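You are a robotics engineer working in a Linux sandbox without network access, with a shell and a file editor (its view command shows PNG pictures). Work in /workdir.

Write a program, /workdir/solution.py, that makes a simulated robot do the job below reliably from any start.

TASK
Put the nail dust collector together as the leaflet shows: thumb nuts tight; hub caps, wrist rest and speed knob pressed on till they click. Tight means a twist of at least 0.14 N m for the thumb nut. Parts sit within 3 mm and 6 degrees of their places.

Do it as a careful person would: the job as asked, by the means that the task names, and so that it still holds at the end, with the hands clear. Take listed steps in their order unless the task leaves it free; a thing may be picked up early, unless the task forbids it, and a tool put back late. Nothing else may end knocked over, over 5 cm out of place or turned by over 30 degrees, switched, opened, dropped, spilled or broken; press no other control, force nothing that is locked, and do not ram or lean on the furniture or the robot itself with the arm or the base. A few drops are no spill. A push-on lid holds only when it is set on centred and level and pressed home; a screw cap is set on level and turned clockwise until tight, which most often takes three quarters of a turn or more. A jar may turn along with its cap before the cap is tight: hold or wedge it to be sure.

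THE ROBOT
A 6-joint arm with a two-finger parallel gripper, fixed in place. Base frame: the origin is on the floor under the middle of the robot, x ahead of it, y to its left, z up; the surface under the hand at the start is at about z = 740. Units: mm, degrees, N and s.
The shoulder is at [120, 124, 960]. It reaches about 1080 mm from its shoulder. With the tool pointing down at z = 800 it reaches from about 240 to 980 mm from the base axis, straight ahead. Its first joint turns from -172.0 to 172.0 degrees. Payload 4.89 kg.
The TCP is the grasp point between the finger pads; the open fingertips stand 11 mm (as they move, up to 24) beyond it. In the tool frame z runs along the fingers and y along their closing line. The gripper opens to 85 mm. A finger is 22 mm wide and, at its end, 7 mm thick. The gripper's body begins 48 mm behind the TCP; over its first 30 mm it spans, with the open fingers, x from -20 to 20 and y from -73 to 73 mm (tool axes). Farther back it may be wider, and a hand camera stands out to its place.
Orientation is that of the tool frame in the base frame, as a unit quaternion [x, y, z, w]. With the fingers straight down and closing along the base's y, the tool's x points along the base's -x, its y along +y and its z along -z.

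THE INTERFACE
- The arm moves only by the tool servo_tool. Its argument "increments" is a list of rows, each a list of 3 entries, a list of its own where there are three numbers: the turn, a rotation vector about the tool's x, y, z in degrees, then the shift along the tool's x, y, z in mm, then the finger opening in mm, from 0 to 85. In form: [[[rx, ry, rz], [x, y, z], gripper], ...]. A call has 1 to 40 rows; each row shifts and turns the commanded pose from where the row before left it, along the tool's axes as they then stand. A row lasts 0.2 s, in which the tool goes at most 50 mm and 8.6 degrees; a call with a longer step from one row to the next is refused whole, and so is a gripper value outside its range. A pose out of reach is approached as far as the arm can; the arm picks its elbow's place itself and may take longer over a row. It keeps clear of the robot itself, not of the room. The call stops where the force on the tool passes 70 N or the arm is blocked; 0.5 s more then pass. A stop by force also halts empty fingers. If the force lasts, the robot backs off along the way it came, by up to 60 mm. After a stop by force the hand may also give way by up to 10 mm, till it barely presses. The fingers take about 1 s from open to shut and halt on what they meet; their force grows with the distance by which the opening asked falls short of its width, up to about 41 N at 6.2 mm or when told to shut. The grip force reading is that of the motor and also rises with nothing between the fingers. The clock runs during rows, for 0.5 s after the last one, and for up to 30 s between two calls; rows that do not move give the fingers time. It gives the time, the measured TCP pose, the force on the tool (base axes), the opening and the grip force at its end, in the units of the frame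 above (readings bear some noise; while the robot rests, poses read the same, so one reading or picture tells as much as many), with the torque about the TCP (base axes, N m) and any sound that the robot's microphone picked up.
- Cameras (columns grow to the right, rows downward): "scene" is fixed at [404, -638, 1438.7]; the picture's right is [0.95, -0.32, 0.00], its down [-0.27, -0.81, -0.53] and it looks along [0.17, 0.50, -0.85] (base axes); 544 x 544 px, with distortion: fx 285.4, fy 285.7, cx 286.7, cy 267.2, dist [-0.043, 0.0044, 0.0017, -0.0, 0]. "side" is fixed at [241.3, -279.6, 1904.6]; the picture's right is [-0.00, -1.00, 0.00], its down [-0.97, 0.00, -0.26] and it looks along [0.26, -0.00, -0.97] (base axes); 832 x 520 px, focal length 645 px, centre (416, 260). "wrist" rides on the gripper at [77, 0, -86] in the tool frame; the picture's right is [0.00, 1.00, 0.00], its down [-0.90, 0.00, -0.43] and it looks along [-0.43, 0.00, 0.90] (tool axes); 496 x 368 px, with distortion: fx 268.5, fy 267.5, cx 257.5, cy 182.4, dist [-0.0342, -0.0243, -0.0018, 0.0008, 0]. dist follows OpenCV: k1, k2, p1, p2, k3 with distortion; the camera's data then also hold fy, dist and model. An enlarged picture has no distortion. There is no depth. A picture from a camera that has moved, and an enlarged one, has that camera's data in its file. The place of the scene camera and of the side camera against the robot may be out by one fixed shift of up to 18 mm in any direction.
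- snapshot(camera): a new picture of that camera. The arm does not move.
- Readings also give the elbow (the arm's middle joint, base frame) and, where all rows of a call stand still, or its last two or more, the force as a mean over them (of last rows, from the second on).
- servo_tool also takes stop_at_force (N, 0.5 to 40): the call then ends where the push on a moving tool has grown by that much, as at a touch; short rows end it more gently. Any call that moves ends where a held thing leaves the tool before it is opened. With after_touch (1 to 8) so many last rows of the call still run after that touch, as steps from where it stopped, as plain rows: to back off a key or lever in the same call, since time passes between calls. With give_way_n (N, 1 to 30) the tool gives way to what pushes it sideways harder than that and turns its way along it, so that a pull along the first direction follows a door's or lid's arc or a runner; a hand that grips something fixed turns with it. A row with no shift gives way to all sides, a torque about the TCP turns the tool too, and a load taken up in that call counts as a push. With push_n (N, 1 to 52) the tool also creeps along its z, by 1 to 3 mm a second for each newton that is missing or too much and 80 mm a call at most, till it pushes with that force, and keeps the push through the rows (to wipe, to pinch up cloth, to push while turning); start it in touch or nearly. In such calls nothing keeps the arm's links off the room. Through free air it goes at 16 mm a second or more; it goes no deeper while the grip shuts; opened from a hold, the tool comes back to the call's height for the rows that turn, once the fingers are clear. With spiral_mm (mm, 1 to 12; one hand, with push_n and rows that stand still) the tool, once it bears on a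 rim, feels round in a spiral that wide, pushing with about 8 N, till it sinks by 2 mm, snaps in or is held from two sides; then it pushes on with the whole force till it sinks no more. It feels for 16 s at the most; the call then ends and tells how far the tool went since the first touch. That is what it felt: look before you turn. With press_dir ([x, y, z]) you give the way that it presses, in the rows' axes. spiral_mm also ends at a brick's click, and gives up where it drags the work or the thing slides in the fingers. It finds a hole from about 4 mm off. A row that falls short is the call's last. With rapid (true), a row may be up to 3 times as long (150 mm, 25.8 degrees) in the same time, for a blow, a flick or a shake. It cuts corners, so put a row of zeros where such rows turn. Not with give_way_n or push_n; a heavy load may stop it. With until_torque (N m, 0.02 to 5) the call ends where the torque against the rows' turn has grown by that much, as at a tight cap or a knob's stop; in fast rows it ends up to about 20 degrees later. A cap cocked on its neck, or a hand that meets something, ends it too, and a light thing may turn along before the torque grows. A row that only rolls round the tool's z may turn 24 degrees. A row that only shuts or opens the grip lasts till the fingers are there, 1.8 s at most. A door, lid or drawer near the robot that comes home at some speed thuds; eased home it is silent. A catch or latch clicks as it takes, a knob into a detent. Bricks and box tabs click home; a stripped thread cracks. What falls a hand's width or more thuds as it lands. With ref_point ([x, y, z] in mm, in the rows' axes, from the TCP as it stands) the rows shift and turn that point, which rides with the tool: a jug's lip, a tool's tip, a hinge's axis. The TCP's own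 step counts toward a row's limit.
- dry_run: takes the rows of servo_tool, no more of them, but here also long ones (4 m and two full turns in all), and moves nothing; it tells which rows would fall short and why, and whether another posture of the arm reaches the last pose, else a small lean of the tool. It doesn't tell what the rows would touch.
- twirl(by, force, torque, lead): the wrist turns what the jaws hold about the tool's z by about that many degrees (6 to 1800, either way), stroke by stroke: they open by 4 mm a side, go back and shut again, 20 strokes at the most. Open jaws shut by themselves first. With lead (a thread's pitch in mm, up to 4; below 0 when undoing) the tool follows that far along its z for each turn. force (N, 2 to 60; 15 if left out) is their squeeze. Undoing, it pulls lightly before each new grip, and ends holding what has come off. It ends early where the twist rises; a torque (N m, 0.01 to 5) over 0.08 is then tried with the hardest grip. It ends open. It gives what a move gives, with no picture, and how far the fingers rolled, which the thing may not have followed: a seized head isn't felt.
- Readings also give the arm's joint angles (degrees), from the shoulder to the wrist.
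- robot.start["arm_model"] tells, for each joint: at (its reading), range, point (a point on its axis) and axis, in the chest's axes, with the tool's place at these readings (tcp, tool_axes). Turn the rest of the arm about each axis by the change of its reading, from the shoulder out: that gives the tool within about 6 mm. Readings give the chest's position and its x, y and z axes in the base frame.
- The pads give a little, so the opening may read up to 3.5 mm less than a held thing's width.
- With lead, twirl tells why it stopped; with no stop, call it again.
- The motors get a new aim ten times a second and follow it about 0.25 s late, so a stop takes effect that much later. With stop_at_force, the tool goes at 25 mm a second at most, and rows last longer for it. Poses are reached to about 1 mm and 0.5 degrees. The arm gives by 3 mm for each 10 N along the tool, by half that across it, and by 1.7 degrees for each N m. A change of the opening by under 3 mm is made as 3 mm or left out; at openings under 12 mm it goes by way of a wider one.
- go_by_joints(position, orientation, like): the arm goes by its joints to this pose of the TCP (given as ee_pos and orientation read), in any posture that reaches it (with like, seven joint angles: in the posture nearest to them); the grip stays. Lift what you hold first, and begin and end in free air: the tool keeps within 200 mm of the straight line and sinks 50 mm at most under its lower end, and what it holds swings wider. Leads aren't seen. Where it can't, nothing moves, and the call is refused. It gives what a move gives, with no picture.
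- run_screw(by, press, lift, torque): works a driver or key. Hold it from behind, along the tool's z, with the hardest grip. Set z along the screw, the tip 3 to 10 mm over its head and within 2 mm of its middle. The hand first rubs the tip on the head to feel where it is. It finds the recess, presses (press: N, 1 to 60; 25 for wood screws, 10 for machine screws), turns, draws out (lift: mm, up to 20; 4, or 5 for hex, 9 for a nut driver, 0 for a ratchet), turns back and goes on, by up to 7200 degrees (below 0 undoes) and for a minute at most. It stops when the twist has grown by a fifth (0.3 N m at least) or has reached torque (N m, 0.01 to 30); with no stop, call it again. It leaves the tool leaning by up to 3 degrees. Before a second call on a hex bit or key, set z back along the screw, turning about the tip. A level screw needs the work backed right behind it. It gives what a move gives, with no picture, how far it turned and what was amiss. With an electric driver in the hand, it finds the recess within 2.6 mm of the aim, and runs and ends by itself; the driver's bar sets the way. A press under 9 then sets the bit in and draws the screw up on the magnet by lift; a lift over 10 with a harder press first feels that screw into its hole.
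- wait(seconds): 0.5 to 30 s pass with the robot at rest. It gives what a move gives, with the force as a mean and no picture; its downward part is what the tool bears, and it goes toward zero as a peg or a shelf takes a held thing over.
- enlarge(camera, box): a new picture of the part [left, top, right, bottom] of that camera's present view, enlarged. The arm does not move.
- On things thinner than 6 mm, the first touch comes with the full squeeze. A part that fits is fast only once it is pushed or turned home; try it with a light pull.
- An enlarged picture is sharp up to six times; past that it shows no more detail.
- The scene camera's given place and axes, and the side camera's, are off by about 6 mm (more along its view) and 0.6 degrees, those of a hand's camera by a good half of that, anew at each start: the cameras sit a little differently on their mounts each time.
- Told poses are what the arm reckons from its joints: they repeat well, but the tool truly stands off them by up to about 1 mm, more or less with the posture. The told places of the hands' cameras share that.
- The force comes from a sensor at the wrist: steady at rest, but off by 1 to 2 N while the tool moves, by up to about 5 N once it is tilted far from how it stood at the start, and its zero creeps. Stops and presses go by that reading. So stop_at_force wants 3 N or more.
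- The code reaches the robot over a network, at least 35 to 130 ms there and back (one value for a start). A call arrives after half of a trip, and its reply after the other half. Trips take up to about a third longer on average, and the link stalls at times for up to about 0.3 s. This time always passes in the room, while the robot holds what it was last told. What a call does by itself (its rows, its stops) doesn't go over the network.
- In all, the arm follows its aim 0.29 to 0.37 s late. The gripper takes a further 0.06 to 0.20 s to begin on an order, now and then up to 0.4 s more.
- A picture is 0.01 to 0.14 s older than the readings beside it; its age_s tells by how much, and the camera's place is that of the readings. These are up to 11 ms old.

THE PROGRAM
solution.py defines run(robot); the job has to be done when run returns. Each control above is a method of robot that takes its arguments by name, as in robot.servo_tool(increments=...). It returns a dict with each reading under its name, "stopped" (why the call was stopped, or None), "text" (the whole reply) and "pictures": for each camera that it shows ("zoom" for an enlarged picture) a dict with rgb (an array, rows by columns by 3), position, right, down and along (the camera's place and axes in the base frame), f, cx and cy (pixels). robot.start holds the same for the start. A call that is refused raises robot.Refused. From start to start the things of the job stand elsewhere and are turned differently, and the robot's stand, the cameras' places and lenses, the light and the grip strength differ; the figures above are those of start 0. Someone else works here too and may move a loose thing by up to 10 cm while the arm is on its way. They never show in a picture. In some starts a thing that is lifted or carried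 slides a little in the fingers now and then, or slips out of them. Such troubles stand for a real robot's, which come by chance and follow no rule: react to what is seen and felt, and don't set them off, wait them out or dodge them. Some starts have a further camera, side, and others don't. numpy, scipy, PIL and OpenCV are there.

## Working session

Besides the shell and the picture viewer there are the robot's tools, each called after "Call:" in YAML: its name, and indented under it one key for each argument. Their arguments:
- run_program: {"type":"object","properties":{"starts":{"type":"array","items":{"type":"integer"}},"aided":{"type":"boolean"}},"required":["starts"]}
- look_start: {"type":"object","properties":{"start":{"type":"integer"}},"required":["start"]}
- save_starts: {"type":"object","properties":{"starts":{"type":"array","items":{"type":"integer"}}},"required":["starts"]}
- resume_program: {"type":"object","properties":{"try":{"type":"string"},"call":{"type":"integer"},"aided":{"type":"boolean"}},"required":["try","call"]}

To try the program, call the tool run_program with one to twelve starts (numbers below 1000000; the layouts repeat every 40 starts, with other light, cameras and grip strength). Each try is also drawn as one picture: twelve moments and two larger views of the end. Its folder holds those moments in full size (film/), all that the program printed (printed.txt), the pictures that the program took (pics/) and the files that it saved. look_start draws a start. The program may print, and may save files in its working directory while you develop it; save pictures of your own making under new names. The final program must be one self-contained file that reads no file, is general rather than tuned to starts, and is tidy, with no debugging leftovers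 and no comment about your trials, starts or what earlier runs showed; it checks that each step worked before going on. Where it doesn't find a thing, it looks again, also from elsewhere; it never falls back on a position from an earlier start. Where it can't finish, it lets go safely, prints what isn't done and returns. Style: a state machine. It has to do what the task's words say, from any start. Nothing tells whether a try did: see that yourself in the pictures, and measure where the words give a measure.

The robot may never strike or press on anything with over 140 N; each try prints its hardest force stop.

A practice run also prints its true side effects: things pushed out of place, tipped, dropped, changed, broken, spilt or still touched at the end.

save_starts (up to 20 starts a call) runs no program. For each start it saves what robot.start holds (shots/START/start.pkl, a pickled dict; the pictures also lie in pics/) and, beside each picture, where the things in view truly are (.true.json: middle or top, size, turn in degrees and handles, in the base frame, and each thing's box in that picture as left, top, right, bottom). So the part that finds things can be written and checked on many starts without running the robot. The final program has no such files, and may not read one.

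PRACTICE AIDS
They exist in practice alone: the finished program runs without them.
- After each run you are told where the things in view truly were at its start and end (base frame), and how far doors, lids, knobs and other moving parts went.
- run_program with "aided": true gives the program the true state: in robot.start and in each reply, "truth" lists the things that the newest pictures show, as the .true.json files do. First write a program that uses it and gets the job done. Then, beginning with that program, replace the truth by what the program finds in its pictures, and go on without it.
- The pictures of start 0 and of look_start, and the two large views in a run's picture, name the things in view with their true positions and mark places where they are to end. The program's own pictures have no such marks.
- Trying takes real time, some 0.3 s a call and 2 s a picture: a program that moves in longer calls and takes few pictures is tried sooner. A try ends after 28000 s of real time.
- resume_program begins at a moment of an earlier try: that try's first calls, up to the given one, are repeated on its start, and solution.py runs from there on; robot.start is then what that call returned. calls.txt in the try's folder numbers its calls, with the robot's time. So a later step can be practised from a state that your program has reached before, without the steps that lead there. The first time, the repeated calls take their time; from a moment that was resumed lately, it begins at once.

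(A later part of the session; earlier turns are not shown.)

View /workdir/tmp/a.png

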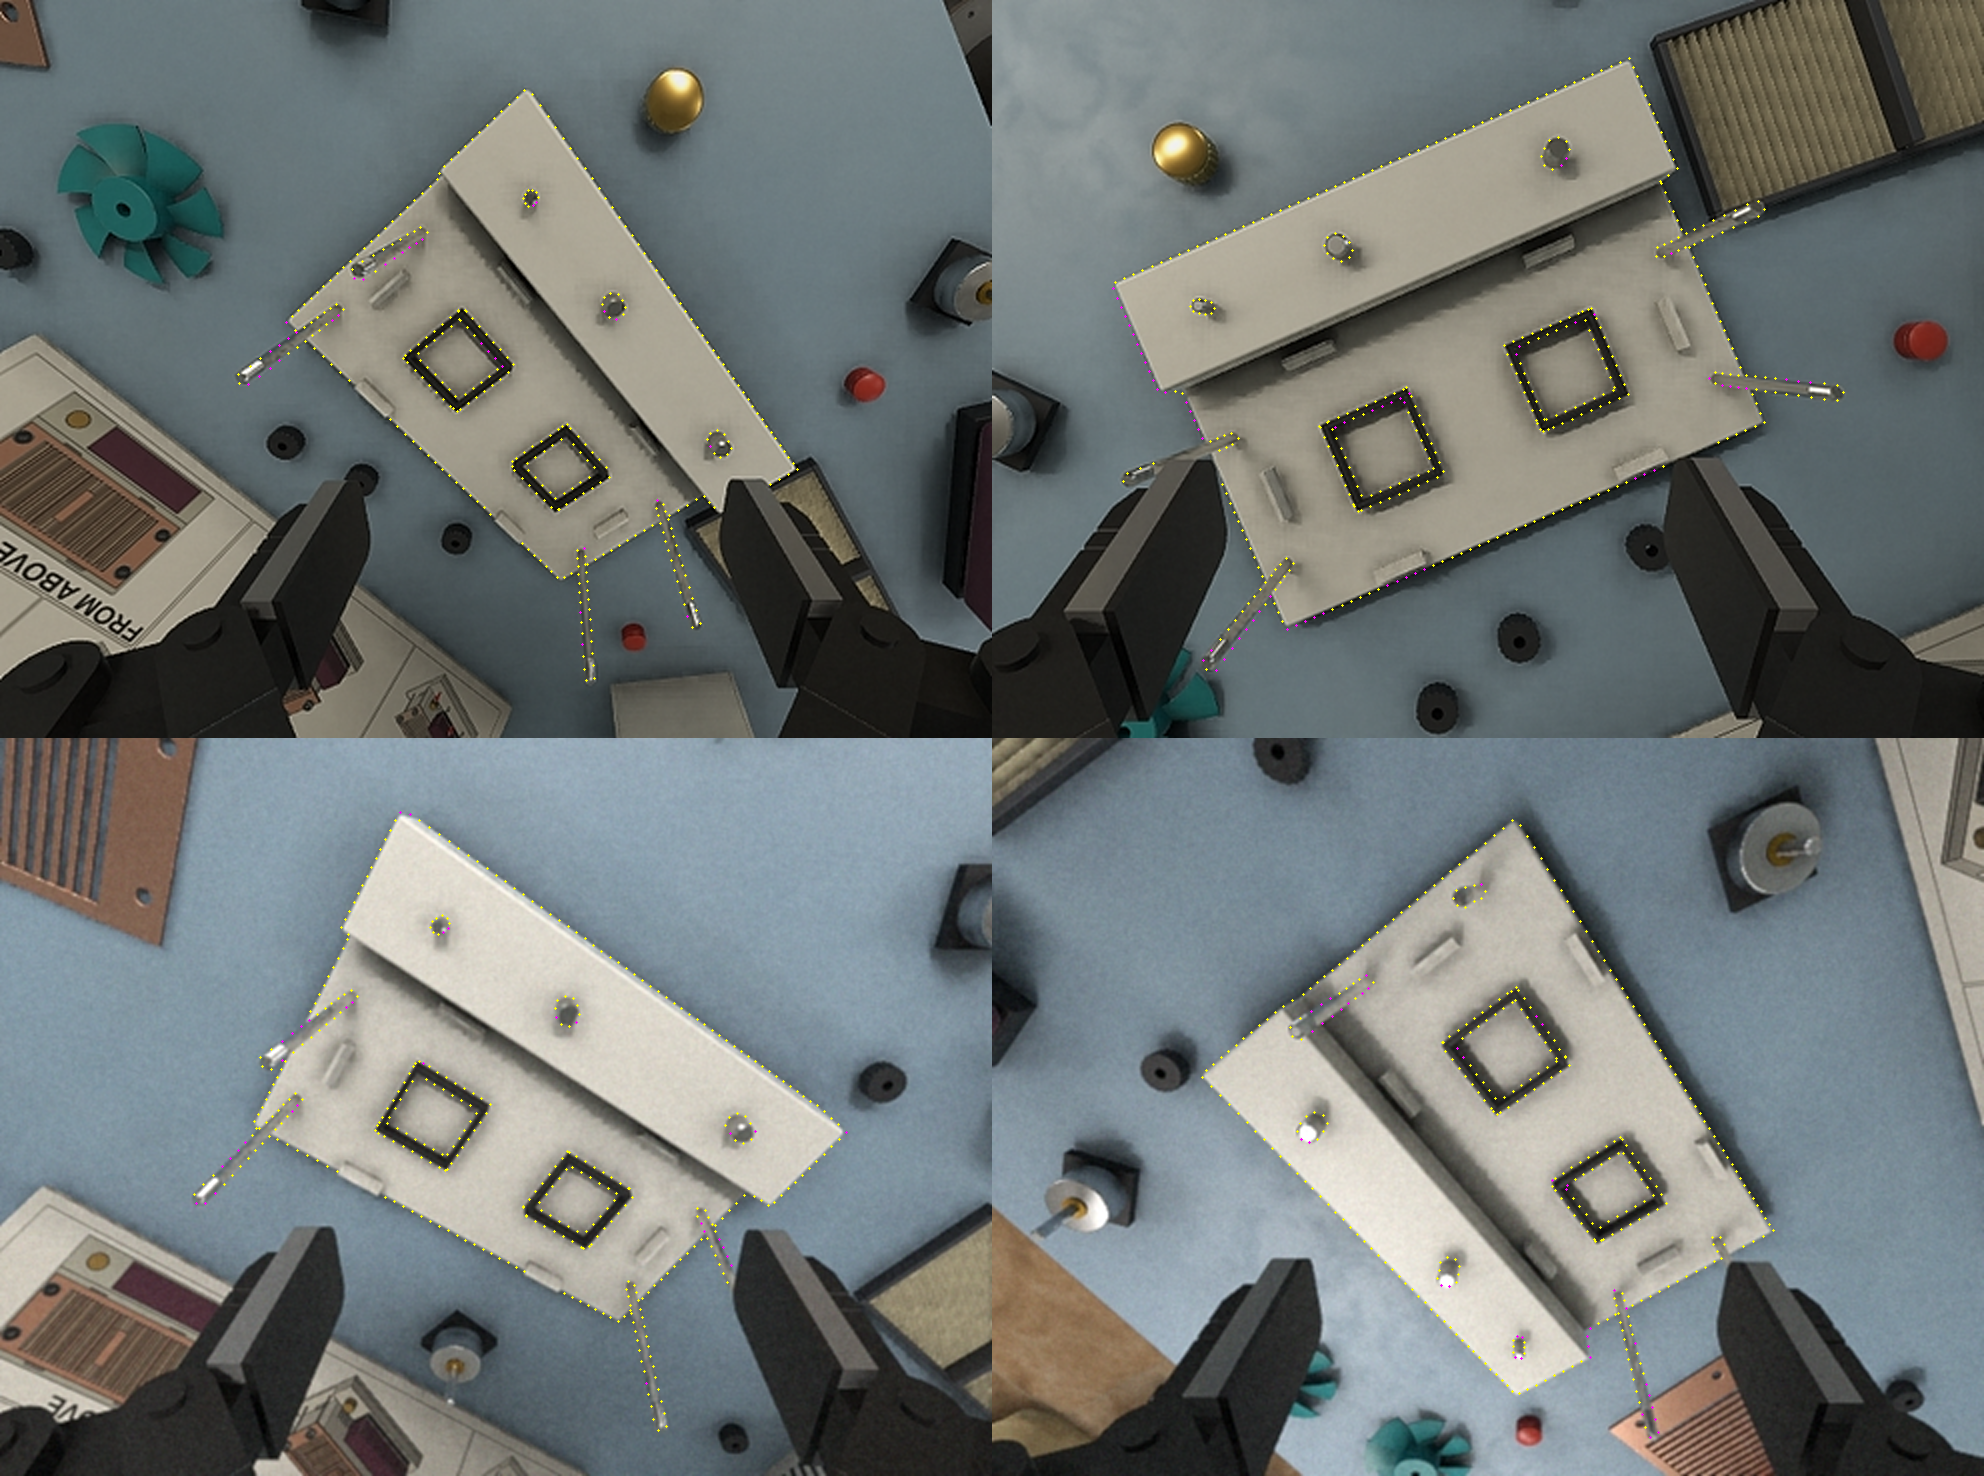

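```bash
cd /workdir && ls && wc -l src/*.py dev/*.py && cat src/a_geometry.py src/b_parts.py
```

```text
build.py
dev
pics
runs
shots
solution.py
src
start0
tmp
  121 src/a_geometry.py
  128 src/b_parts.py
  228 src/c_vision.py
  190 src/e_arm.py
  120 src/f_pilot.py
  152 src/g_job.py
   35 dev/devrun.py
   60 dev/dims.py
   94 dev/eng0.py
   24 dev/exp1.py
   29 dev/exp2.py
   28 dev/exp3.py
   36 dev/exp4.py
   41 dev/explib.py
   63 dev/harness.py
    5 dev/lib.py
   60 dev/meas.py
   14 dev/mont.py
    6 dev/showfits.py
    7 dev/truth.py
 1441 total
"""Puts the nail dust collector together as its leaflet shows.

Every part is known as a set of convex solids. The hand camera finds the parts by colour and then fits
their outlines; the same solids keep the arm clear of things. A state machine (class Job) takes the
parts one by one through locate, pick, carry, insert, fasten and check.
Units: mm, degrees, N. Poses are 4 x 4 matrices in the base frame.
"""
import itertools
import math
from dataclasses import dataclass

import cv2
import numpy as np
from numpy.linalg import inv, norm
from scipy.spatial import ConvexHull
from scipy.spatial.transform import Rotation

TABLE_Z = 740.0
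UP = np.array([0.0, 0.0, 1.0])


# ---------------------------------------------------------------- geometry

def shift(x=0.0, y=0.0, z=0.0):
    pose = np.eye(4)
    pose[:3, 3] = x, y, z
    return pose


def turn(x=0.0, y=0.0, z=0.0):
    """A turn by this rotation vector."""
    pose = np.eye(4)
    pose[:3, :3] = cv2.Rodrigues(np.radians([float(x), float(y), float(z)]))[0]
    return pose


def flat(x, y, z, yaw=0.0):
    return shift(x, y, z) @ turn(z=yaw)


def nudge(step):
    """The pose for six numbers: a shift, then a rotation vector."""
    return shift(*step[:3]) @ turn(*step[3:])


def steps_of(pose):
    return np.r_[pose[:3, 3], Rotation.from_matrix(pose[:3, :3]).as_rotvec(degrees=True)]


def apply(pose, points):
    return np.asarray(points, float) @ pose[:3, :3].T + pose[:3, 3]


def unit(vectors):
    return vectors / np.maximum(norm(vectors, axis=-1, keepdims=True), 1e-9)


def wrap(angle, period=360.0):
    return (angle + period / 2) % period - period / 2


def yaw_of(pose):
    return math.degrees(math.atan2(pose[1, 0], pose[0, 0]))


def tilt_of(pose):
    return math.degrees(math.acos(np.clip(pose[2, 2], -1, 1)))


def heading(angle):
    return np.array([math.cos(math.radians(angle)), math.sin(math.radians(angle)), 0.0])


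def hand_down(position, yaw, lean=0.0):
    """A tool pose with the fingers down and the camera looking toward yaw; lean swings the fingers that way."""
    return flat(*position, yaw) @ turn(y=180.0 - lean)


class Solid:
    """A convex piece of a thing. Only pieces that are 'sharp' lend their outline to a fit."""

    def __init__(self, points, colour, sharp=True):
        self.points = np.asarray(points, float)
        self.planes = np.unique(ConvexHull(self.points).equations.round(5), axis=0)
        self.low, self.high = self.points.min(0), self.points.max(0)
        self.colour, self.sharp = colour, sharp

    def skin(self, spacing):
        """Points along all edges of the piece, at most this far apart."""
        pairs = {tuple(sorted(pair)) for face in ConvexHull(self.points).simplices
                 for pair in itertools.combinations(face, 2)}
        points = np.vstack([np.linspace(*self.points[[a, b]], 2 + int(norm(self.points[a] - self.points[b]) / spacing))
                            for a, b in pairs])
        return points[np.unique((points / (0.6 * spacing)).round(), axis=0, return_index=True)[1]]


def box(xs, ys, zs, colour, sharp=True):
    return Solid(list(itertools.product(xs, ys, zs)), colour, sharp)


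def lathe(rings, colour, at=(0, 0), sharp=True):
    """A round piece from its (radius, height) rings."""
    return Solid([radius * heading(angle) + (*at, z) for radius, z in rings for angle in range(0, 360, 12)],
                 colour, sharp)


def cushion(half_x, half_y, zs, fillet, colour):
    arc = (0, 22.5, 45, 67.5, 90)
    corner = [(half_x - fillet, half_y - fillet, (zs[1] - zs[0]) / 2 - fillet)
              + fillet * (math.cos(math.radians(up)) * heading(around) + math.sin(math.radians(up)) * UP)
              for up in arc for around in arc]
    points = np.vstack([np.array(corner) * signs for signs in itertools.product((1, -1), repeat=3)])
    return Solid(points + UP * sum(zs) / 2, colour)


def walls(half_x, half_y, thickness, zs, colour, at=(0, 0)):
    (x, y), inner_x, inner_y = at, half_x - thickness, half_y - thickness
    return ([box((x + s * inner_x, x + s * half_x), (y - half_y, y + half_y), zs, colour) for s in (1, -1)]
            + [box((x - half_x, x + half_x), (y + s * inner_y, y + s * half_y), zs, colour) for s in (1, -1)])


# ---------------------------------------------------------------- the parts

class Kind:
    """A sort of thing. Its frame has its origin under its middle, on the face that it stands on.

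    period: the turn after which it looks the same (0 for round things).
    grips: (width, direction of closing in its frame or None for any, height of the fingertips).
    """

    def __init__(self, name, solids, period, grips=()):
        self.name, self.solids, self.period, self.grips = name, solids, period, grips
        self.low = np.min([solid.low for solid in solids], axis=0)
        self.high = np.max([solid.high for solid in solids], axis=0)
        self.radius = max(norm(solid.points[:, :2], axis=1).max() for solid in solids)
        self.height = self.high[2]
        self.skin = np.vstack([solid.skin(4.0 if self.radius < 45 else 8.0) for solid in solids])


@dataclass(eq=False)
class Thing:
    kind: Kind
    pose: np.ndarray

    @property
    def place(self):
        return self.pose[:3, 3]

    def distance(self, points):
        """How far each point is from the thing (a lower bound)."""
        local = apply(inv(self.pose), points)
        result = norm(local - np.clip(local, self.kind.low, self.kind.high), axis=1)
        near = np.flatnonzero(result < 80)
        if len(near):
            local = local[near]
            result[near] = np.min([(local @ s.planes[:, :3].T + s.planes[:, 3]).max(1) for s in self.kind.solids], 0)
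        return result


POCKETS = [(46, 27), (-46, 27)]
STUDS = [(109, 59), (-109, -5), (-109, 59), (109, -5)]


def base_solids():
    solids = [box((-121.5, 121.5), (-86.4, 86.4), (4, 12), "white"),
              box((-121.5, 121.5), (-86.5, -36.1), (12, 33.8), "white"),
              lathe([(2.9, 34), (2.9, 44), (2, 45)], "steel", (88, -61))]
    solids += [lathe([(4.9, 34), (4.9, 45), (4, 46)], "steel", (x, -61)) for x in (-75, 25)]
    solids += [lathe([(2.5, 12), (2.5, 107), (1.5, 108)], "steel", at, sharp=False) for at in STUDS]
    solids += [box((x - 12, x + 12), (y - 2, y + 2), (12, 22), "white", False) for x in (-60, 60) for y in (-26, 80)]
    for at in POCKETS:
        solids += walls(21.3, 21.3, 2.8, (12, 20), "black", at)
    return solids


def rotor_solids():
    def blade(middle, span):
        return Solid([(14.5 + 23.7 * s) * heading(middle + 13 * s + u * (24 - 4.8 * s)) + UP * (5.9 + 3.7 * u + dz)
                      for s in span for u in (-1, -0.5, 0, 0.5, 1) for dz in (-0.5, 0.5)], "teal")

    return ([lathe([(14.9, 0), (14.9, 18)], "teal"), lathe([(3.35, 18), (3.35, 18.05)], "hole")]
            + [blade(k * 360 / 7, span) for k in range(7) for span in ((0, 0.5), (0.5, 1))])


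BASE = Kind("base", base_solids(), 360)
MOTOR = Kind("fan motor", [box((-18, 18), (-18, 18), (0, 6), "black"),
                           lathe([(16, 6), (16, 23), (15, 24)], "steel"),
                           lathe([(6, 24), (6, 26)], "gold"),
                           lathe([(3, 26), (3, 51), (2, 52)], "steel", sharp=False)], 90, [(32, None, 11)])
ROTOR = Kind("fan rotor", rotor_solids(), 360 / 7, [(30, None, 11.5)])
CAP = Kind("hub cap", [lathe([(9, 0), (9, 10.8), (6.3, 12), (3, 12.8), (0.1, 13)], "red")], 0, [(18, None, 2.5)])
DUCT = Kind("fan duct", walls(95.8, 49.8, 2.2, (0, 83), "white") + [box((-2, 2), (-48, 48), (21, 59.5), "white")],
            180, [(4, 0, 47)])
FILTER = Kind("filter", walls(92, 46, 3.5, (0, 10), "black") + [box((-89, 89), (-43, 43), (1, 8), "paper", False),
                                                                box((-3, 3), (-44, 44), (3, 21.5), "black")],
              180, [(6, 0, 11.5)])
GRILLE = Kind("grille", [box((-119, 119), (-52, 52), (0, 3), "copper"), box((-5, 5), (-25, 25), (3, 16), "copper")],
              180, [(10, 0, 4.5), (50, 90, 4.5)])
NUT = Kind("thumb nut", [lathe([(9.8, 3.5), (9.8, 13)], "black"), lathe([(6.5, 0), (6.5, 3.5)], "black"),
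                         lathe([(3, 13), (3, 13.05)], "hole")], 0, [(20, None, 3)])
KNOB = Kind("speed knob", [lathe([(12.7, 0), (12.7, 14.5), (11, 15.5), (0.1, 16)], "gold")], 0, [(26, None, 3)])
REST = Kind("wrist rest", [box((-74.7, 74.7), (-20.8, 20.8), (0, 15), "black"),
                           cushion(75.9, 22.4, (15, 54), 8.2, "plum")], 180, [(45, 90, 40)])
LEAFLET = Kind("leaflet", [Solid([(x + dx, y, z) for x, z in ((0, 0), (139, 272)) for dx in (0, 3) for y in (-215, 215)],
                                 "white"),
                           Solid([(x, y, z) for x, z in ((3, 0), (142, 272), (180, 0)) for y in (-215, 215)],
                                 "white", sharp=False)], 360)


@dataclass(eq=False)
class Seat:
    """Where a part belongs, in the frame of the base.

    guide: the height over the seat at which the part meets what guides it.
    hover: the height from which it goes straight down.
    """
    kind: Kind
    pose: np.ndarray
    guide: float
    hover: float
    joint: str = "loose"


def leaflet_steps():
    return ([Seat(MOTOR, shift(*at, 12), 8, 45) for at in POCKETS]
            + [Seat(ROTOR, shift(*at, 38), 26, 75) for at in POCKETS]
            + [Seat(CAP, shift(*at, 56), 8, 40, "click") for at in POCKETS]
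            + [Seat(DUCT, shift(0, 27, 12), 10, 115),
               Seat(FILTER, shift(0, 27, 72.5), 22.5, 70),
               Seat(GRILLE, shift(0, 27, 95), 13, 60)]
            + [Seat(NUT, shift(*at, 98), 10, 40, "thread") for at in STUDS]
            + [Seat(KNOB, shift(88, -61, 34), 11, 40, "click"),
               Seat(REST, shift(-25, -61, 34), 12, 90, "click")])


class Scene:
    """What is known to stand on the table; cleared holds the outlines of where parts stood."""

    def __init__(self):
        self.base = self.leaflet = None
        self.loose, self.filled, self.cleared = [], [], []

    def built(self):
        return [Thing(seat.kind, self.base.pose @ seat.pose) for seat in self.filled]

    def things(self, but=None):
        return [thing for thing in (self.base, self.leaflet, *self.built(), *self.loose) if thing and thing is not but]
```

```bash
cd /workdir && cat src/c_vision.py
```

```text
# ---------------------------------------------------------------- seeing: outlines

COLOURS = {"table": (105, 125, 140), "white": (175, 173, 160), "black": (34, 34, 33), "hole": (6, 8, 8),
           "steel": (125, 125, 120), "teal": (25, 105, 100), "red": (150, 38, 28), "gold": (130, 100, 35),
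           "plum": (85, 42, 60), "copper": (130, 92, 72), "paper": (100, 92, 62), "hand": (25, 25, 25)}
CAMERA = shift(76.5, 0, -86.4) @ turn(y=-25.5) @ turn(z=90)


def tones(rgb, around=None):
    """Colours on a log scale on which a change of hue counts for more than shade does.

    The scale is taken as straight about the colour around, so that it doesn't shift blurred edges.
    """
    rgb = np.asarray(rgb, np.float32) + 12
    around = rgb if around is None else around + 12
    logs = np.log(around) + rgb / around - 1
    return logs - 0.55 * logs.mean(-1, keepdims=True)


class View:
    """A picture of the hand camera. mount corrects the told place of the camera; hand is what hides part of it."""

    def __init__(self, picture, mount, hand):
        self.rgb, self.mount, self.hand = picture["rgb"], mount, hand
        self.tones = tones(*(cv2.GaussianBlur(self.rgb.astype(np.float32), (0, 0), blur) for blur in (0.7, 3.5)))
        self.size = np.array(self.rgb.shape[1::-1])
        self.focus = np.array([picture["f"], picture.get("fy", picture["f"])])
        self.centre = np.array([picture["cx"], picture["cy"]]) - 0.5
        self.warp = picture.get("dist")
        self.told = shift(*picture["position"])
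        self.told[:3, :3] = Rotation.from_matrix(
            np.column_stack([picture["right"], picture["down"], picture["along"]])).as_matrix()

    @property
    def pose(self):
        return self.told @ self.mount

    def project(self, points):
        local = apply(inv(self.pose), points)
        x, y = (local[:, :2] / np.maximum(local[:, 2:], 1.0)).T
        if self.warp is not None:
            k1, k2, p1, p2, k3 = self.warp
            r2 = np.minimum(x * x + y * y, 1.6)
            radial = 1 + r2 * (k1 + r2 * (k2 + r2 * k3))
            x, y = (x * radial + 2 * p1 * x * y + p2 * (r2 + 2 * x * x),
                    y * radial + 2 * p2 * x * y + p1 * (r2 + 2 * y * y))
        return np.column_stack([x, y]) * self.focus + self.centre

    def shows(self, pixels):
        return ((pixels > 3) & (pixels < self.size - 4)).all(1)


def cast(things, eye, points):
    """What the rays from the eye through the points meet first: how far beyond the point (mm), and its colour."""
    rays, depth = unit(points - eye), norm(points - eye, axis=1)
    first = (TABLE_Z - 1 - eye[2]) / np.minimum(rays[:, 2], -1e-6)
    colour = np.full(len(points), "table", object)
    for thing in things:
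        origin, local = apply(inv(thing.pose), eye), rays @ thing.pose[:3, :3]
        for solid in thing.kind.solids:
            middle = (solid.low + solid.high) / 2 - origin
            near = np.flatnonzero(middle @ middle - (local @ middle) ** 2 < norm(solid.high - solid.low) ** 2 / 4)
            if len(near):
                slope = local[near] @ solid.planes[:, :3].T
                at = -(solid.planes[:, :3] @ origin + solid.planes[:, 3]) / np.where(slope == 0, 1e-9, slope)
                enter, leave = np.where(slope < 0, at, -1e9).max(1), np.where(slope >= 0, at, 1e9).min(1)
                hit = (0 < enter) & (enter < leave) & (enter < first[near])
                first[near[hit]], colour[near[hit]] = enter[hit], solid.colour
    return first - depth, colour


class Outline:
    """The edges of a thing that should show in a view, and how strongly the picture has an edge near each.

    reach (mm) is how far to either side is searched.
    """

    def __init__(self, view, thing, others, reach):
        self.view = view
        eye = view.pose[:3, 3]
        points, along, outward, own = self._silhouettes(thing)
        pixel = norm(points - eye, axis=1, keepdims=True) / view.focus[0]
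        scene = [thing, view.hand, *others]
        beyond, inner = cast(scene, eye, points - 1.2 * pixel * outward)
        outer = cast(scene, eye, points + 1.5 * pixel * outward)[1]
        keep = (view.shows(view.project(points)) & (inner == own) & (outer != own) & (outer != "hand")
                & (cast(scene, eye, points)[0] > -0.8))
        self.points, self.pixel = points[keep], pixel[keep, 0]
        self.count = len(self.points)
        if self.count:
            contrast = tones([COLOURS[c] for c in outer[keep]]) - tones([COLOURS[c] for c in own[keep]])
            self._probe(along[keep], outward[keep], unit(contrast), max(2.5, reach / np.median(self.pixel)))

    def _silhouettes(self, thing):
        eye, found = self.view.pose[:3, 3], [(np.zeros((0, 3)),) * 3 + (np.zeros(0, object),)]
        for solid in thing.kind.solids:
            corners = apply(thing.pose, solid.points)
            local = apply(inv(self.view.pose), corners)
            if not solid.sharp or local[:, 2].min() < 5:
                continue
            pixels = (local[:, :2] / local[:, 2:] * self.view.focus).astype(np.float32)
            start = cv2.convexHull(pixels, returnPoints=False)[:, 0]
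            end = np.roll(start, -1)
            lengths = norm(pixels[end] - pixels[start], axis=1)
            run = np.r_[0, np.cumsum(lengths)]
            at = np.linspace(0, run[-1], int(np.clip(run[-1] / 5, 10, 500)), endpoint=False) + 0.01
            side = np.searchsorted(run, at) - 1
            chord = corners[end[side]] - corners[start[side]]
            points = corners[start[side]] + chord * ((at - run[side]) / lengths[side])[:, None]
            outward = unit(np.cross(chord, points - eye))
            outward *= np.sign(((points - corners.mean(0)) * outward).sum(1))[:, None]
            found.append((points, unit(chord), outward, np.full(len(points), solid.colour, object)))
        return [np.concatenate(column) for column in zip(*found)]

    def _probe(self, along, outward, contrast, reach):
        view = self.view
        pixels = view.project(self.points)
        tangent = unit(view.project(self.points + 0.1 * along) - pixels)
        normal = tangent[:, ::-1] * (1, -1)
        normal *= np.sign(((view.project(self.points + 0.1 * outward) - pixels) * normal).sum(1))[:, None]
        self.gradient = np.column_stack([((view.project(self.points + 0.1 * axis) - pixels) * normal).sum(1) / 0.1
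                                         for axis in np.eye(3)])
        offsets = np.arange(-2 * math.ceil(reach) - 2, 2 * math.ceil(reach) + 3) / 2
        profile = 0
        for aside in (-1.2, 0, 1.2):
            grid = ((pixels + aside * tangent)[:, None] + offsets[:, None] * normal[:, None]).astype(np.float32)
            profile += cv2.remap(view.tones, grid[..., 0], grid[..., 1], cv2.INTER_LINEAR,
                                 borderMode=cv2.BORDER_REPLICATE) / 3
        self.offsets = offsets[1:-1]
        self.strength = ((profile[:, 2:] - profile[:, :-2]) * contrast[:, None]).sum(2)

    def jacobian(self, frame):
        """Pixels of edge travel for each mm and degree that the thing moves in this frame."""
        lever = np.cross(self.points - frame[:3, 3], self.gradient)
        return np.hstack([self.gradient @ frame[:3, :3], np.radians(lever @ frame[:3, :3])])

    def edges(self):
        """For each point: how far off the picture's edge is (pixels), and whether there is one."""
        left, middle, right = self.strength[:, :-2], self.strength[:, 1:-1], self.strength[:, 2:]
        peaks = np.where((middle >= left) & (middle >= right), middle, 0)
        best = np.argmax(peaks * np.exp(-0.8 * (self.offsets[1:-1] / self.offsets[-1]) ** 2), axis=1)
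        a, b, c, peak = (values[np.arange(self.count), best] for values in (left, middle, right, peaks))
        between = np.clip(0.5 * (a - c) / np.minimum(a - 2 * b + c, -1e-6), -0.5, 0.5)
        return self.offsets[best + 1] + 0.5 * between, peak > 0.025

    def support(self, travel, slack):
        """The edge strength met by each column of edge travels, allowing for some pixels of slack."""
        width = 2 * int(2 * slack) + 1
        strength = np.tanh(cv2.dilate(self.strength.astype(np.float32), np.ones((1, width))) / 0.1)
        strength = np.pad(cv2.blur(np.maximum(strength, 0), (width, 1)), ((0, 0), (1, 1)))
        column = np.clip(((travel - self.offsets[0]) * 2 + 1.5).astype(int), 0, strength.shape[1] - 1)
        return np.take_along_axis(strength, column, axis=1).sum(0)

    def matched(self):
        offset, found = self.edges()
        return (found & (abs(offset) < 0.9 + 0.2 / self.pixel)).sum()

    def equations(self, jacobian, step, slack):
        """Robust normal equations for a step; points along one edge share their errors, so they weigh little."""
        offset, found = self.edges()
        noise = np.hypot(0.4, 0.12 / self.pixel)
        miss = (offset - jacobian @ step) / np.maximum(1.5 * noise, slack / self.pixel)
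        weighted = jacobian.T * (found / (1 + miss ** 2) ** 2 / noise ** 2 * min(1, 40 / self.count))
        return weighted @ jacobian, weighted @ offset


def search_step(outlines, frame, spread):
    """The step within the spread that lays the outlines on the most edges, by narrowing random search."""
    random = np.random.default_rng(0)
    jacobians = [outline.jacobian(frame) for outline in outlines]
    travel = np.median(np.concatenate([norm(jacobian * spread, axis=1) for jacobian in jacobians]))
    steps = random.uniform(-1, 1, (3000, 6)) * spread
    for share in (0.14, 0.06, 0.025):
        score = sum(o.support(j @ steps.T, share * travel) for o, j in zip(outlines, jacobians))
        score *= 1 - 0.04 * ((steps / np.maximum(spread, 1e-6)) ** 2).sum(1)
        best = steps[np.argsort(-score)[:20]]
        steps = np.repeat(best, 60, axis=0) + random.normal(0, 0.6 * share, (1200, 6)) * spread
    return best[0]


def fit(views, thing, others, spread, frame=None):
    """Lays the thing's outline on the pictures.

    spread: how far it may be off, along and about the axes of the frame (its own, if none is given).
    Returns the fitted thing, and the share of its outline that was found.
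    """
    spread = np.asarray(spread, float)
    frame = thing.pose if frame is None else frame
    offset = inv(frame) @ thing.pose
    prior = np.diag(1 / np.maximum(spread, 1e-3) ** 2)
    wide = spread[:3].max() + np.radians(spread[3:].max()) * thing.kind.radius
    total = np.zeros(6)
    for reach in (wide, 1.5, 0.8, 0.6) if wide > 1.5 else (wide, 0.8, 0.6):
        thing = Thing(thing.kind, frame @ nudge(total) @ offset)
        outlines = [o for o in (Outline(view, thing, others, reach) for view in views) if o.count]
        count = sum(outline.count for outline in outlines)
        if count < 12:
            return thing, 0.0
        moved = frame @ shift(*total[:3])
        if reach > 1.5:
            total = search_step(outlines, moved, spread)
            continue
        step, jacobians = np.zeros(6), [outline.jacobian(moved) for outline in outlines]
        for slack in (reach / 2, reach / 4, 0):
            sums = [o.equations(j, step, slack) for o, j in zip(outlines, jacobians)]
            step = np.linalg.solve(prior + sum(s[0] for s in sums), sum(s[1] for s in sums) - prior @ total)
        total = total + step
    return Thing(thing.kind, frame @ nudge(total) @ offset), sum(outline.matched() for outline in outlines) / count


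def calibrate(views, thing, others):
    """Fits the camera's mount and the thing's pose to views of the thing from all sides."""
    prior = np.diag(1 / np.array([4, 4, 4, 0.6, 0.6, 0.6, 20, 20, 0.5, 1e-3, 1e-3, 20]) ** 2)
    pose, total = thing.pose, np.zeros(12)
    for reach in (8, 6, 4, 2.5, 1.5, 0.8, 0.6):
        outlines = [o for o in (Outline(view, thing, others, reach) for view in views) if o.count]
        jacobians = [np.hstack([-o.jacobian(o.view.pose), o.jacobian(thing.pose)]) for o in outlines]
        step = np.zeros(12)
        for slack in (reach, reach / 2, reach / 4):
            sums = [o.equations(j, step, slack) for o, j in zip(outlines, jacobians)]
            step = np.linalg.solve(prior + sum(s[0] for s in sums), sum(s[1] for s in sums) - prior @ total)
        total += step
        thing = Thing(thing.kind, pose @ nudge(total[6:]))
        for view in views:
            view.mount = nudge(total[:6])
    return nudge(total[:6]), thing, sum(o.matched() for o in outlines) / max(1, sum(o.count for o in outlines))
```

```bash
cd /workdir && cat src/e_arm.py src/f_pilot.py
```

```text
# ---------------------------------------------------------------- the arm

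def tip_length(gap):
    """How far the fingertips stand beyond the TCP; they swing on links as they close."""
    return math.sqrt(57.5 ** 2 - (gap / 2 - 5.5) ** 2) - 33


_hands = {}


def hand_kind(gap):
    """The gripper at this opening, in the tool frame."""
    gap = round(gap)
    if gap not in _hands:
        tip, inner = tip_length(gap), gap / 2
        solids = [box((-20, 20), (-38, 38), (-90, -48), "hand")]
        for s in (1, -1):
            linkage = [(inner + 1, tip - 38), (inner + 14, tip - 35), (inner + 31, tip - 50),
                       (57 + gap / 5, -62), (57 + gap / 5, -80), (5, -80), (5, -65)]
            solids += [box((-11, 11), (s * inner, s * (inner + 7.5)), (tip - 38, tip), "hand"),
                       box((-7.5, 7.5), (s * (inner + 7), s * (inner + 14)), (tip - 38, tip - 8), "hand"),
                       Solid([(x, s * y, z) for x in (-19, 19) for y, z in linkage], "hand")]
        _hands[gap] = Kind("hand", solids, 360)
    return _hands[gap]


HAND_BALLS = np.array([(0, 0, -90, 42), (0, 0, -125, 42), (0, 0, -160, 42), (0, 0, -200, 44),
                       (82, 0, -98, 27), (55, 0, -112, 16), (-42, 0, -108, 28)], float)


class Kinematics:
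    """The arm's posture for a tool pose, with the elbow up."""

    def __init__(self, model, chest):
        points, axes = np.array(model["point"]), np.array(model["axis"])
        across = axes[1]
        self.root = points[0] + chest
        self.upper, self.fore = (norm(np.cross(points[i + 1] - points[i], across)) for i in (2, 3))
        self.side = (points[6] - points[0]) @ across
        self.link = abs((points[6] - points[5]) @ axes[5])
        self.hand = (model["tcp"] - points[5]) @ axes[6]
        self.limits = np.array(model["range"])[[0, 1, 3, 4, 5, 6]] + [(3, -3), (3, -3), (8, -8), (3, -3), (3, -3), (4, -4)]

    def polar(self, position):
        x, y = position[:2] - self.root[:2]
        return math.hypot(x, y), math.degrees(math.atan2(y, x))

    def solve(self, pose):
        """The joint angles, and balls (x, y, z, radius) that cover forearm and wrist; None if out of reach."""
        fingers = pose[:3, 2]
        wrist = pose[:3, 3] - self.hand * fingers
        radius, bearing = self.polar(wrist)
        if radius < 1.6 * self.side:
            return None
        swing = bearing - math.degrees(math.asin(self.side / radius))
        ahead, across = heading(swing), heading(swing + 90)
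        link = unit(np.cross(fingers, across))
        bend = wrist - self.link * link - self.side * across
        out, up = (bend - self.root) @ ahead, (bend - self.root)[2]
        cosine = (out * out + up * up - self.upper ** 2 - self.fore ** 2) / (2 * self.upper * self.fore)
        if abs(cosine) > 1:
            return None
        elbow = math.acos(cosine)
        lift = math.atan2(out, up) - math.atan2(self.fore * math.sin(elbow), self.upper + self.fore * cosine)
        roll = math.atan2(fingers @ np.cross(link, -pose[:3, 0]), link @ -pose[:3, 0])
        joints = np.r_[swing, np.degrees([lift, elbow, lift + elbow + math.atan2(link[2], link @ ahead),
                                          math.acos(fingers @ across), roll])]
        if (joints < self.limits[:, 0]).any() or (joints > self.limits[:, 1]).any():
            return None
        knee = self.root + self.upper * (math.sin(lift) * ahead + math.cos(lift) * UP)
        balls = [(*(bend + share * (knee - bend)), 46) for share in np.linspace(0, 0.8, 9)]
        balls += [(*(bend + aside * across), 50) for aside in (-30, 45, 90, 134, 165)]
        balls += [(*(wrist - back * link), 50) for back in (0, 50)]
        return joints, np.array(balls)


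def clearance(pose, gap, balls, things, load=None):
    """The least distance of hand, arm and load (a thing in the tool frame) from the things."""
    points = [apply(pose, hand_kind(gap).skin)]
    if load:
        points.append(apply(pose @ load.pose, load.kind.skin))
    points = np.vstack(points)
    centres = np.vstack([apply(pose, HAND_BALLS[:, :3]), balls[:, :3]])
    radii = np.r_[HAND_BALLS[:, 3], balls[:, 3]]
    least = min(30.0, (centres[:, 2] - radii).min() - TABLE_Z)
    lowest = points[:, 2].min()
    for thing in things:
        least = min(least, (thing.distance(centres) - radii).min())
        if lowest < thing.place[2] + thing.kind.height + 30 and norm(thing.place[:2] - pose[:2, 3]) < thing.kind.radius + 200:
            least = min(least, thing.distance(points).min())
    return least


class Trouble(Exception):
    """A step didn't work."""


class Arm:
    """Moves the tool and keeps the newest readings. aim is the commanded pose, from which the rows count."""

    def __init__(self, robot):
        self.robot = robot
        self.kinematics = Kinematics(robot.start["arm_model"], np.array(robot.start["chest position"]))
        self.opening, self.aim = 85.0, np.eye(4)
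        self.note(robot.start)

    def note(self, reply, trust=1.0):
        """Takes the readings; trust is how far the aim is moved to the pose that was reached."""
        self.reply = reply
        self.pose = shift(*reply["ee_pos"])
        self.pose[:3, :3] = Rotation.from_quat(reply["orientation"]).as_matrix()
        self.aim = self.aim @ nudge(trust * steps_of(inv(self.aim) @ self.pose))
        self.gap = reply["finger_gap"]
        return reply

    def still(self, count):
        return [[[0, 0, 0], [0, 0, 0], self.opening]] * count

    def send(self, rows, **options):
        """Runs the rows; returns why they stopped, or None."""
        for first in range(0, len(rows), 40):
            some = rows[first:first + 40]
            reply = self.robot.servo_tool(increments=some, **options)
            for rotation, translation, _ in some:
                self.aim = self.aim @ nudge([*translation, *rotation])
            length = sum(norm(row[1]) for row in some)
            self.note(reply, 1.0 if reply["stopped"] or "push_n" in options else min(0.7, 0.25 + length / 800))
            if reply["stopped"]:
                return reply["stopped"]
        return None

    def rows(self, poses):
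        steps = [steps_of(inv(a) @ b) for a, b in zip([self.aim, *poses], poses)]
        return [[step[3:].tolist(), step[:3].tolist(), self.opening] for step in steps]

    def between(self, start, goal, stride):
        """Poses from start to goal. The tool turns the way round that the last joint allows."""
        ends = []
        for pose in (start, goal):
            axis = np.cross(-UP, pose[:3, 2])
            lean = unit(axis) * math.degrees(math.atan2(norm(axis), -pose[2, 2]))
            yaw = yaw_of(turn(*-lean) @ pose @ turn(y=180))
            radius, bearing = self.kinematics.polar(pose[:3, 3] - self.kinematics.hand * pose[:3, 2])
            swing = bearing - math.degrees(math.asin(min(1, self.kinematics.side / radius)))
            ends.append(np.r_[pose[:3, 3], lean[:2], swing + wrap(yaw - swing)])
        change = ends[1] - ends[0]
        count = max(1, math.ceil(norm(change[:3]) / stride), math.ceil(norm(change[3:]) / 8))
        return [shift(*v[:3]) @ turn(v[3], v[4]) @ turn(z=v[5]) @ turn(y=180)
                for v in np.linspace(*ends, count + 1)[1:]]

    def slide(self, goal, stride=10.0, rest=1, **options):
        """Goes straight to the goal; returns why it stopped short, or None."""
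        return self.send(self.rows(self.between(self.aim, goal, stride)) + self.still(rest), **options)

    def set_fingers(self, opening):
        self.opening = float(opening)
        self.send(self.still(1))


class Eye:
    """Takes pictures with the hand camera."""

    def __init__(self, robot, arm):
        self.robot, self.arm, self.mount = robot, arm, np.eye(4)
        self.lens = View(robot.start["pictures"]["wrist"], self.mount, None)
        self.offset = inv(arm.pose) @ self.lens.told

    def aim(self, pose):
        """The camera as it would stand at this pose of the tool."""
        self.lens.told, self.lens.mount = pose @ self.offset, self.mount
        return self.lens

    def look(self, thing=None, margin=0.0):
        """The whole picture, or the part of it that shows the thing with a margin (mm) all round."""
        if thing is None:
            picture = self.robot.snapshot(camera="wrist")["pictures"]["wrist"]
        else:
            lens = self.aim(self.arm.pose)
            points = np.vstack([apply(thing.pose, thing.kind.skin) + margin * heading(a) for a in (0, 90, 180, 270)])
            pixels = np.clip(lens.project(points), 0, lens.size)
            low, high = pixels.min(0), pixels.max(0)
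            size = lens.size * np.clip(((high - low + 8) / lens.size).max(), 1 / 6, 1)
            corner = np.clip((low + high - size) / 2, 0, lens.size - size)
            picture = self.robot.enlarge(camera="wrist", box=[int(v) for v in (*corner, *(corner + size))])
            picture = picture["pictures"]["zoom"]
        view = View(picture, self.mount, None)
        view.hand = Thing(hand_kind(self.arm.gap), view.pose @ inv(CAMERA))
        return view


@dataclass(eq=False)
class Grasp:
    pose: np.ndarray
    width: float
    opening: float
    lean: float
    approach: float

    @property
    def above(self):
        return self.pose @ shift(z=-self.approach)


class Pilot:
    """Finds clear ways for the arm, and poses for the hand. load is the part in the hand, in the tool frame."""

    def __init__(self, arm, scene):
        self.arm, self.scene, self.load = arm, scene, None

    def room(self, pose, things, gap=None, load=None):
        solution = self.arm.kinematics.solve(pose)
        if solution is None:
            return -math.inf
        return clearance(pose, self.arm.gap if gap is None else gap, solution[1], things, load)

    def roll(self, pose):
        """How far the wrist has to roll to get to this pose."""
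        solution = self.arm.kinematics.solve(pose)
        return abs(solution[0][5] - self.arm.reply["joint angles"][6]) if solution else 360

    def corners(self, goal):
        """Ways to the goal as lists of corners: straight, else over the top, else drawn in toward the robot too."""
        yield [goal]
        ends = (self.arm.aim, goal)
        top = max(pose[2, 3] for pose in ends)
        for inward in (0, 40, 120, 250):
            for height in np.arange(top, max(top + 1, TABLE_Z + 440), 35):
                way = []
                for pose in ends:
                    radius, bearing = self.arm.kinematics.polar(pose[:3, 3])
                    back = min(inward, max(0, radius - 450)) * heading(bearing)
                    way.append(shift(*(UP * (height - pose[2, 3]) - back)) @ pose)
                yield way + [goal]

    def travel(self, goal):
        things = self.scene.things()
        ends = (self.arm.aim, goal)
        least = [self.room(pose, things, load=self.load) for pose in ends]

        def is_clear(pose):
            needed = min(15, *(room - 1 + 0.2 * norm(pose[:2, 3] - end[:2, 3]) for room, end in zip(least, ends)))
            room = self.room(pose, things, load=self.load)
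            return room > -math.inf and room >= needed

        for way in self.corners(goal) if least[1] > -math.inf else ():
            legs = [self.arm.between(a, b, 22 if self.load else 32) for a, b in zip([ends[0], *way], way)]
            if all(is_clear(pose) for leg in legs for pose in leg[::-1]):
                poses = [pose for leg in legs for pose in (*leg, leg[-1])]
                stopped = self.arm.send(self.arm.rows(poses) + self.arm.still(1))
                if stopped:
                    raise Trouble(f"the arm was stopped on its way ({stopped})")
                return
        raise Trouble("there is no clear way for the arm")

    def grasps(self, part, lean):
        """All grasps of the part with the fingers leaning this much, either way."""
        for width, closing, height in part.kind.grips:
            yaws = range(0, 360, 15) if closing is None else yaw_of(part.pose) + closing + np.array([90, 270])
            for yaw, sign in itertools.product(yaws, (1, -1) if lean else (1,)):
                toward_corner = min(6, 0.4 * lean)
                touch = part.place + UP * (height + (11 - toward_corner) * math.sin(math.radians(lean)))
                pose = hand_down(touch, yaw, sign * lean) @ shift(x=-sign * toward_corner, z=-tip_length(width))
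                yield pose, width, lean

    def best_grasp(self, part, suits):
        """The most upright clear grasp; suits(load, width) tells whether the part can be fitted, held that way."""
        things = self.scene.things(but=part)
        for lean, spare in itertools.product((0, 8, 15, 22, 30, 37, 44, 50, 56), (18, 10)):
            options = []
            for pose, width, lean in self.grasps(part, lean):
                grasp = Grasp(pose, width, max(14, width + spare), lean, part.kind.height + 12)
                room = min(self.room(p, things, grasp.opening) for p in (pose, grasp.above, shift(z=25) @ pose))
                if room > 2.5 and self.room(shift(*4 * heading(self.arm.kinematics.polar(pose[:3, 3])[1])) @ pose, []) > 0:
                    options.append((min(room, 12) - self.roll(pose) / 60, grasp))
            for _, grasp in sorted(options, key=lambda option: -option[0]):
                if lean or suits(Thing(part.kind, inv(grasp.pose) @ part.pose), grasp.width):
                    return grasp
        raise Trouble(f"the {part.kind.name} can't be reached")

    def best_setting(self, target, load, width):
        """The load's pose at the target, turned so that the hand has most room; None if it has none."""
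        things, options = self.scene.things(), []
        for yaw in np.arange(0, 359, load.kind.period if load.kind.period >= 90 else 15):
            pose = target @ turn(z=yaw)
            tool = pose @ inv(load.pose)
            room = min(self.room(shift(z=z) @ tool, things, width + 6) for z in (0, 40, 120))
            if room > -5:
                options.append((min(room, 12) - self.roll(tool) / 60, pose))
        return max(options, key=lambda option: option[0])[1] if options else None

    def free_spot(self, load, width):
        """A pose for the load on a clear part of the table, well within reach."""
        things = self.scene.things()
        known = np.vstack([apply(thing.pose, thing.kind.skin)[:, :2] for thing in things])
        table = ConvexHull(np.vstack([known, *self.scene.cleared])).equations
        start = self.arm.pose @ load.pose
        level = turn(z=yaw_of(start))
        spots = [np.array([x, y, TABLE_Z]) for x in range(300, 900, 25) for y in range(-800, 400, 25)]
        spots = [spot for spot in spots if 480 < self.arm.kinematics.polar(spot)[0] < 860]
        spots.sort(key=lambda spot: norm(spot - start[:3, 3]))
        for margin, spot, yaw in itertools.product((30, 12), spots, (0, 30, -30, 60, -60, 90, -90)):
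            pose = shift(*spot) @ turn(z=yaw) @ level
            outline = apply(pose, load.kind.skin)
            if ((outline[:, :2] @ table[:, :2].T + table[:, 2]).max() < 0
                    and all(thing.distance(outline).min() > margin for thing in things)
                    and all(self.room(shift(z=z) @ pose @ inv(load.pose), things, width + 12) > 8 for z in (0, 40))):
                return pose
        raise Trouble(f"there is no room to set the {load.kind.name} down")
```

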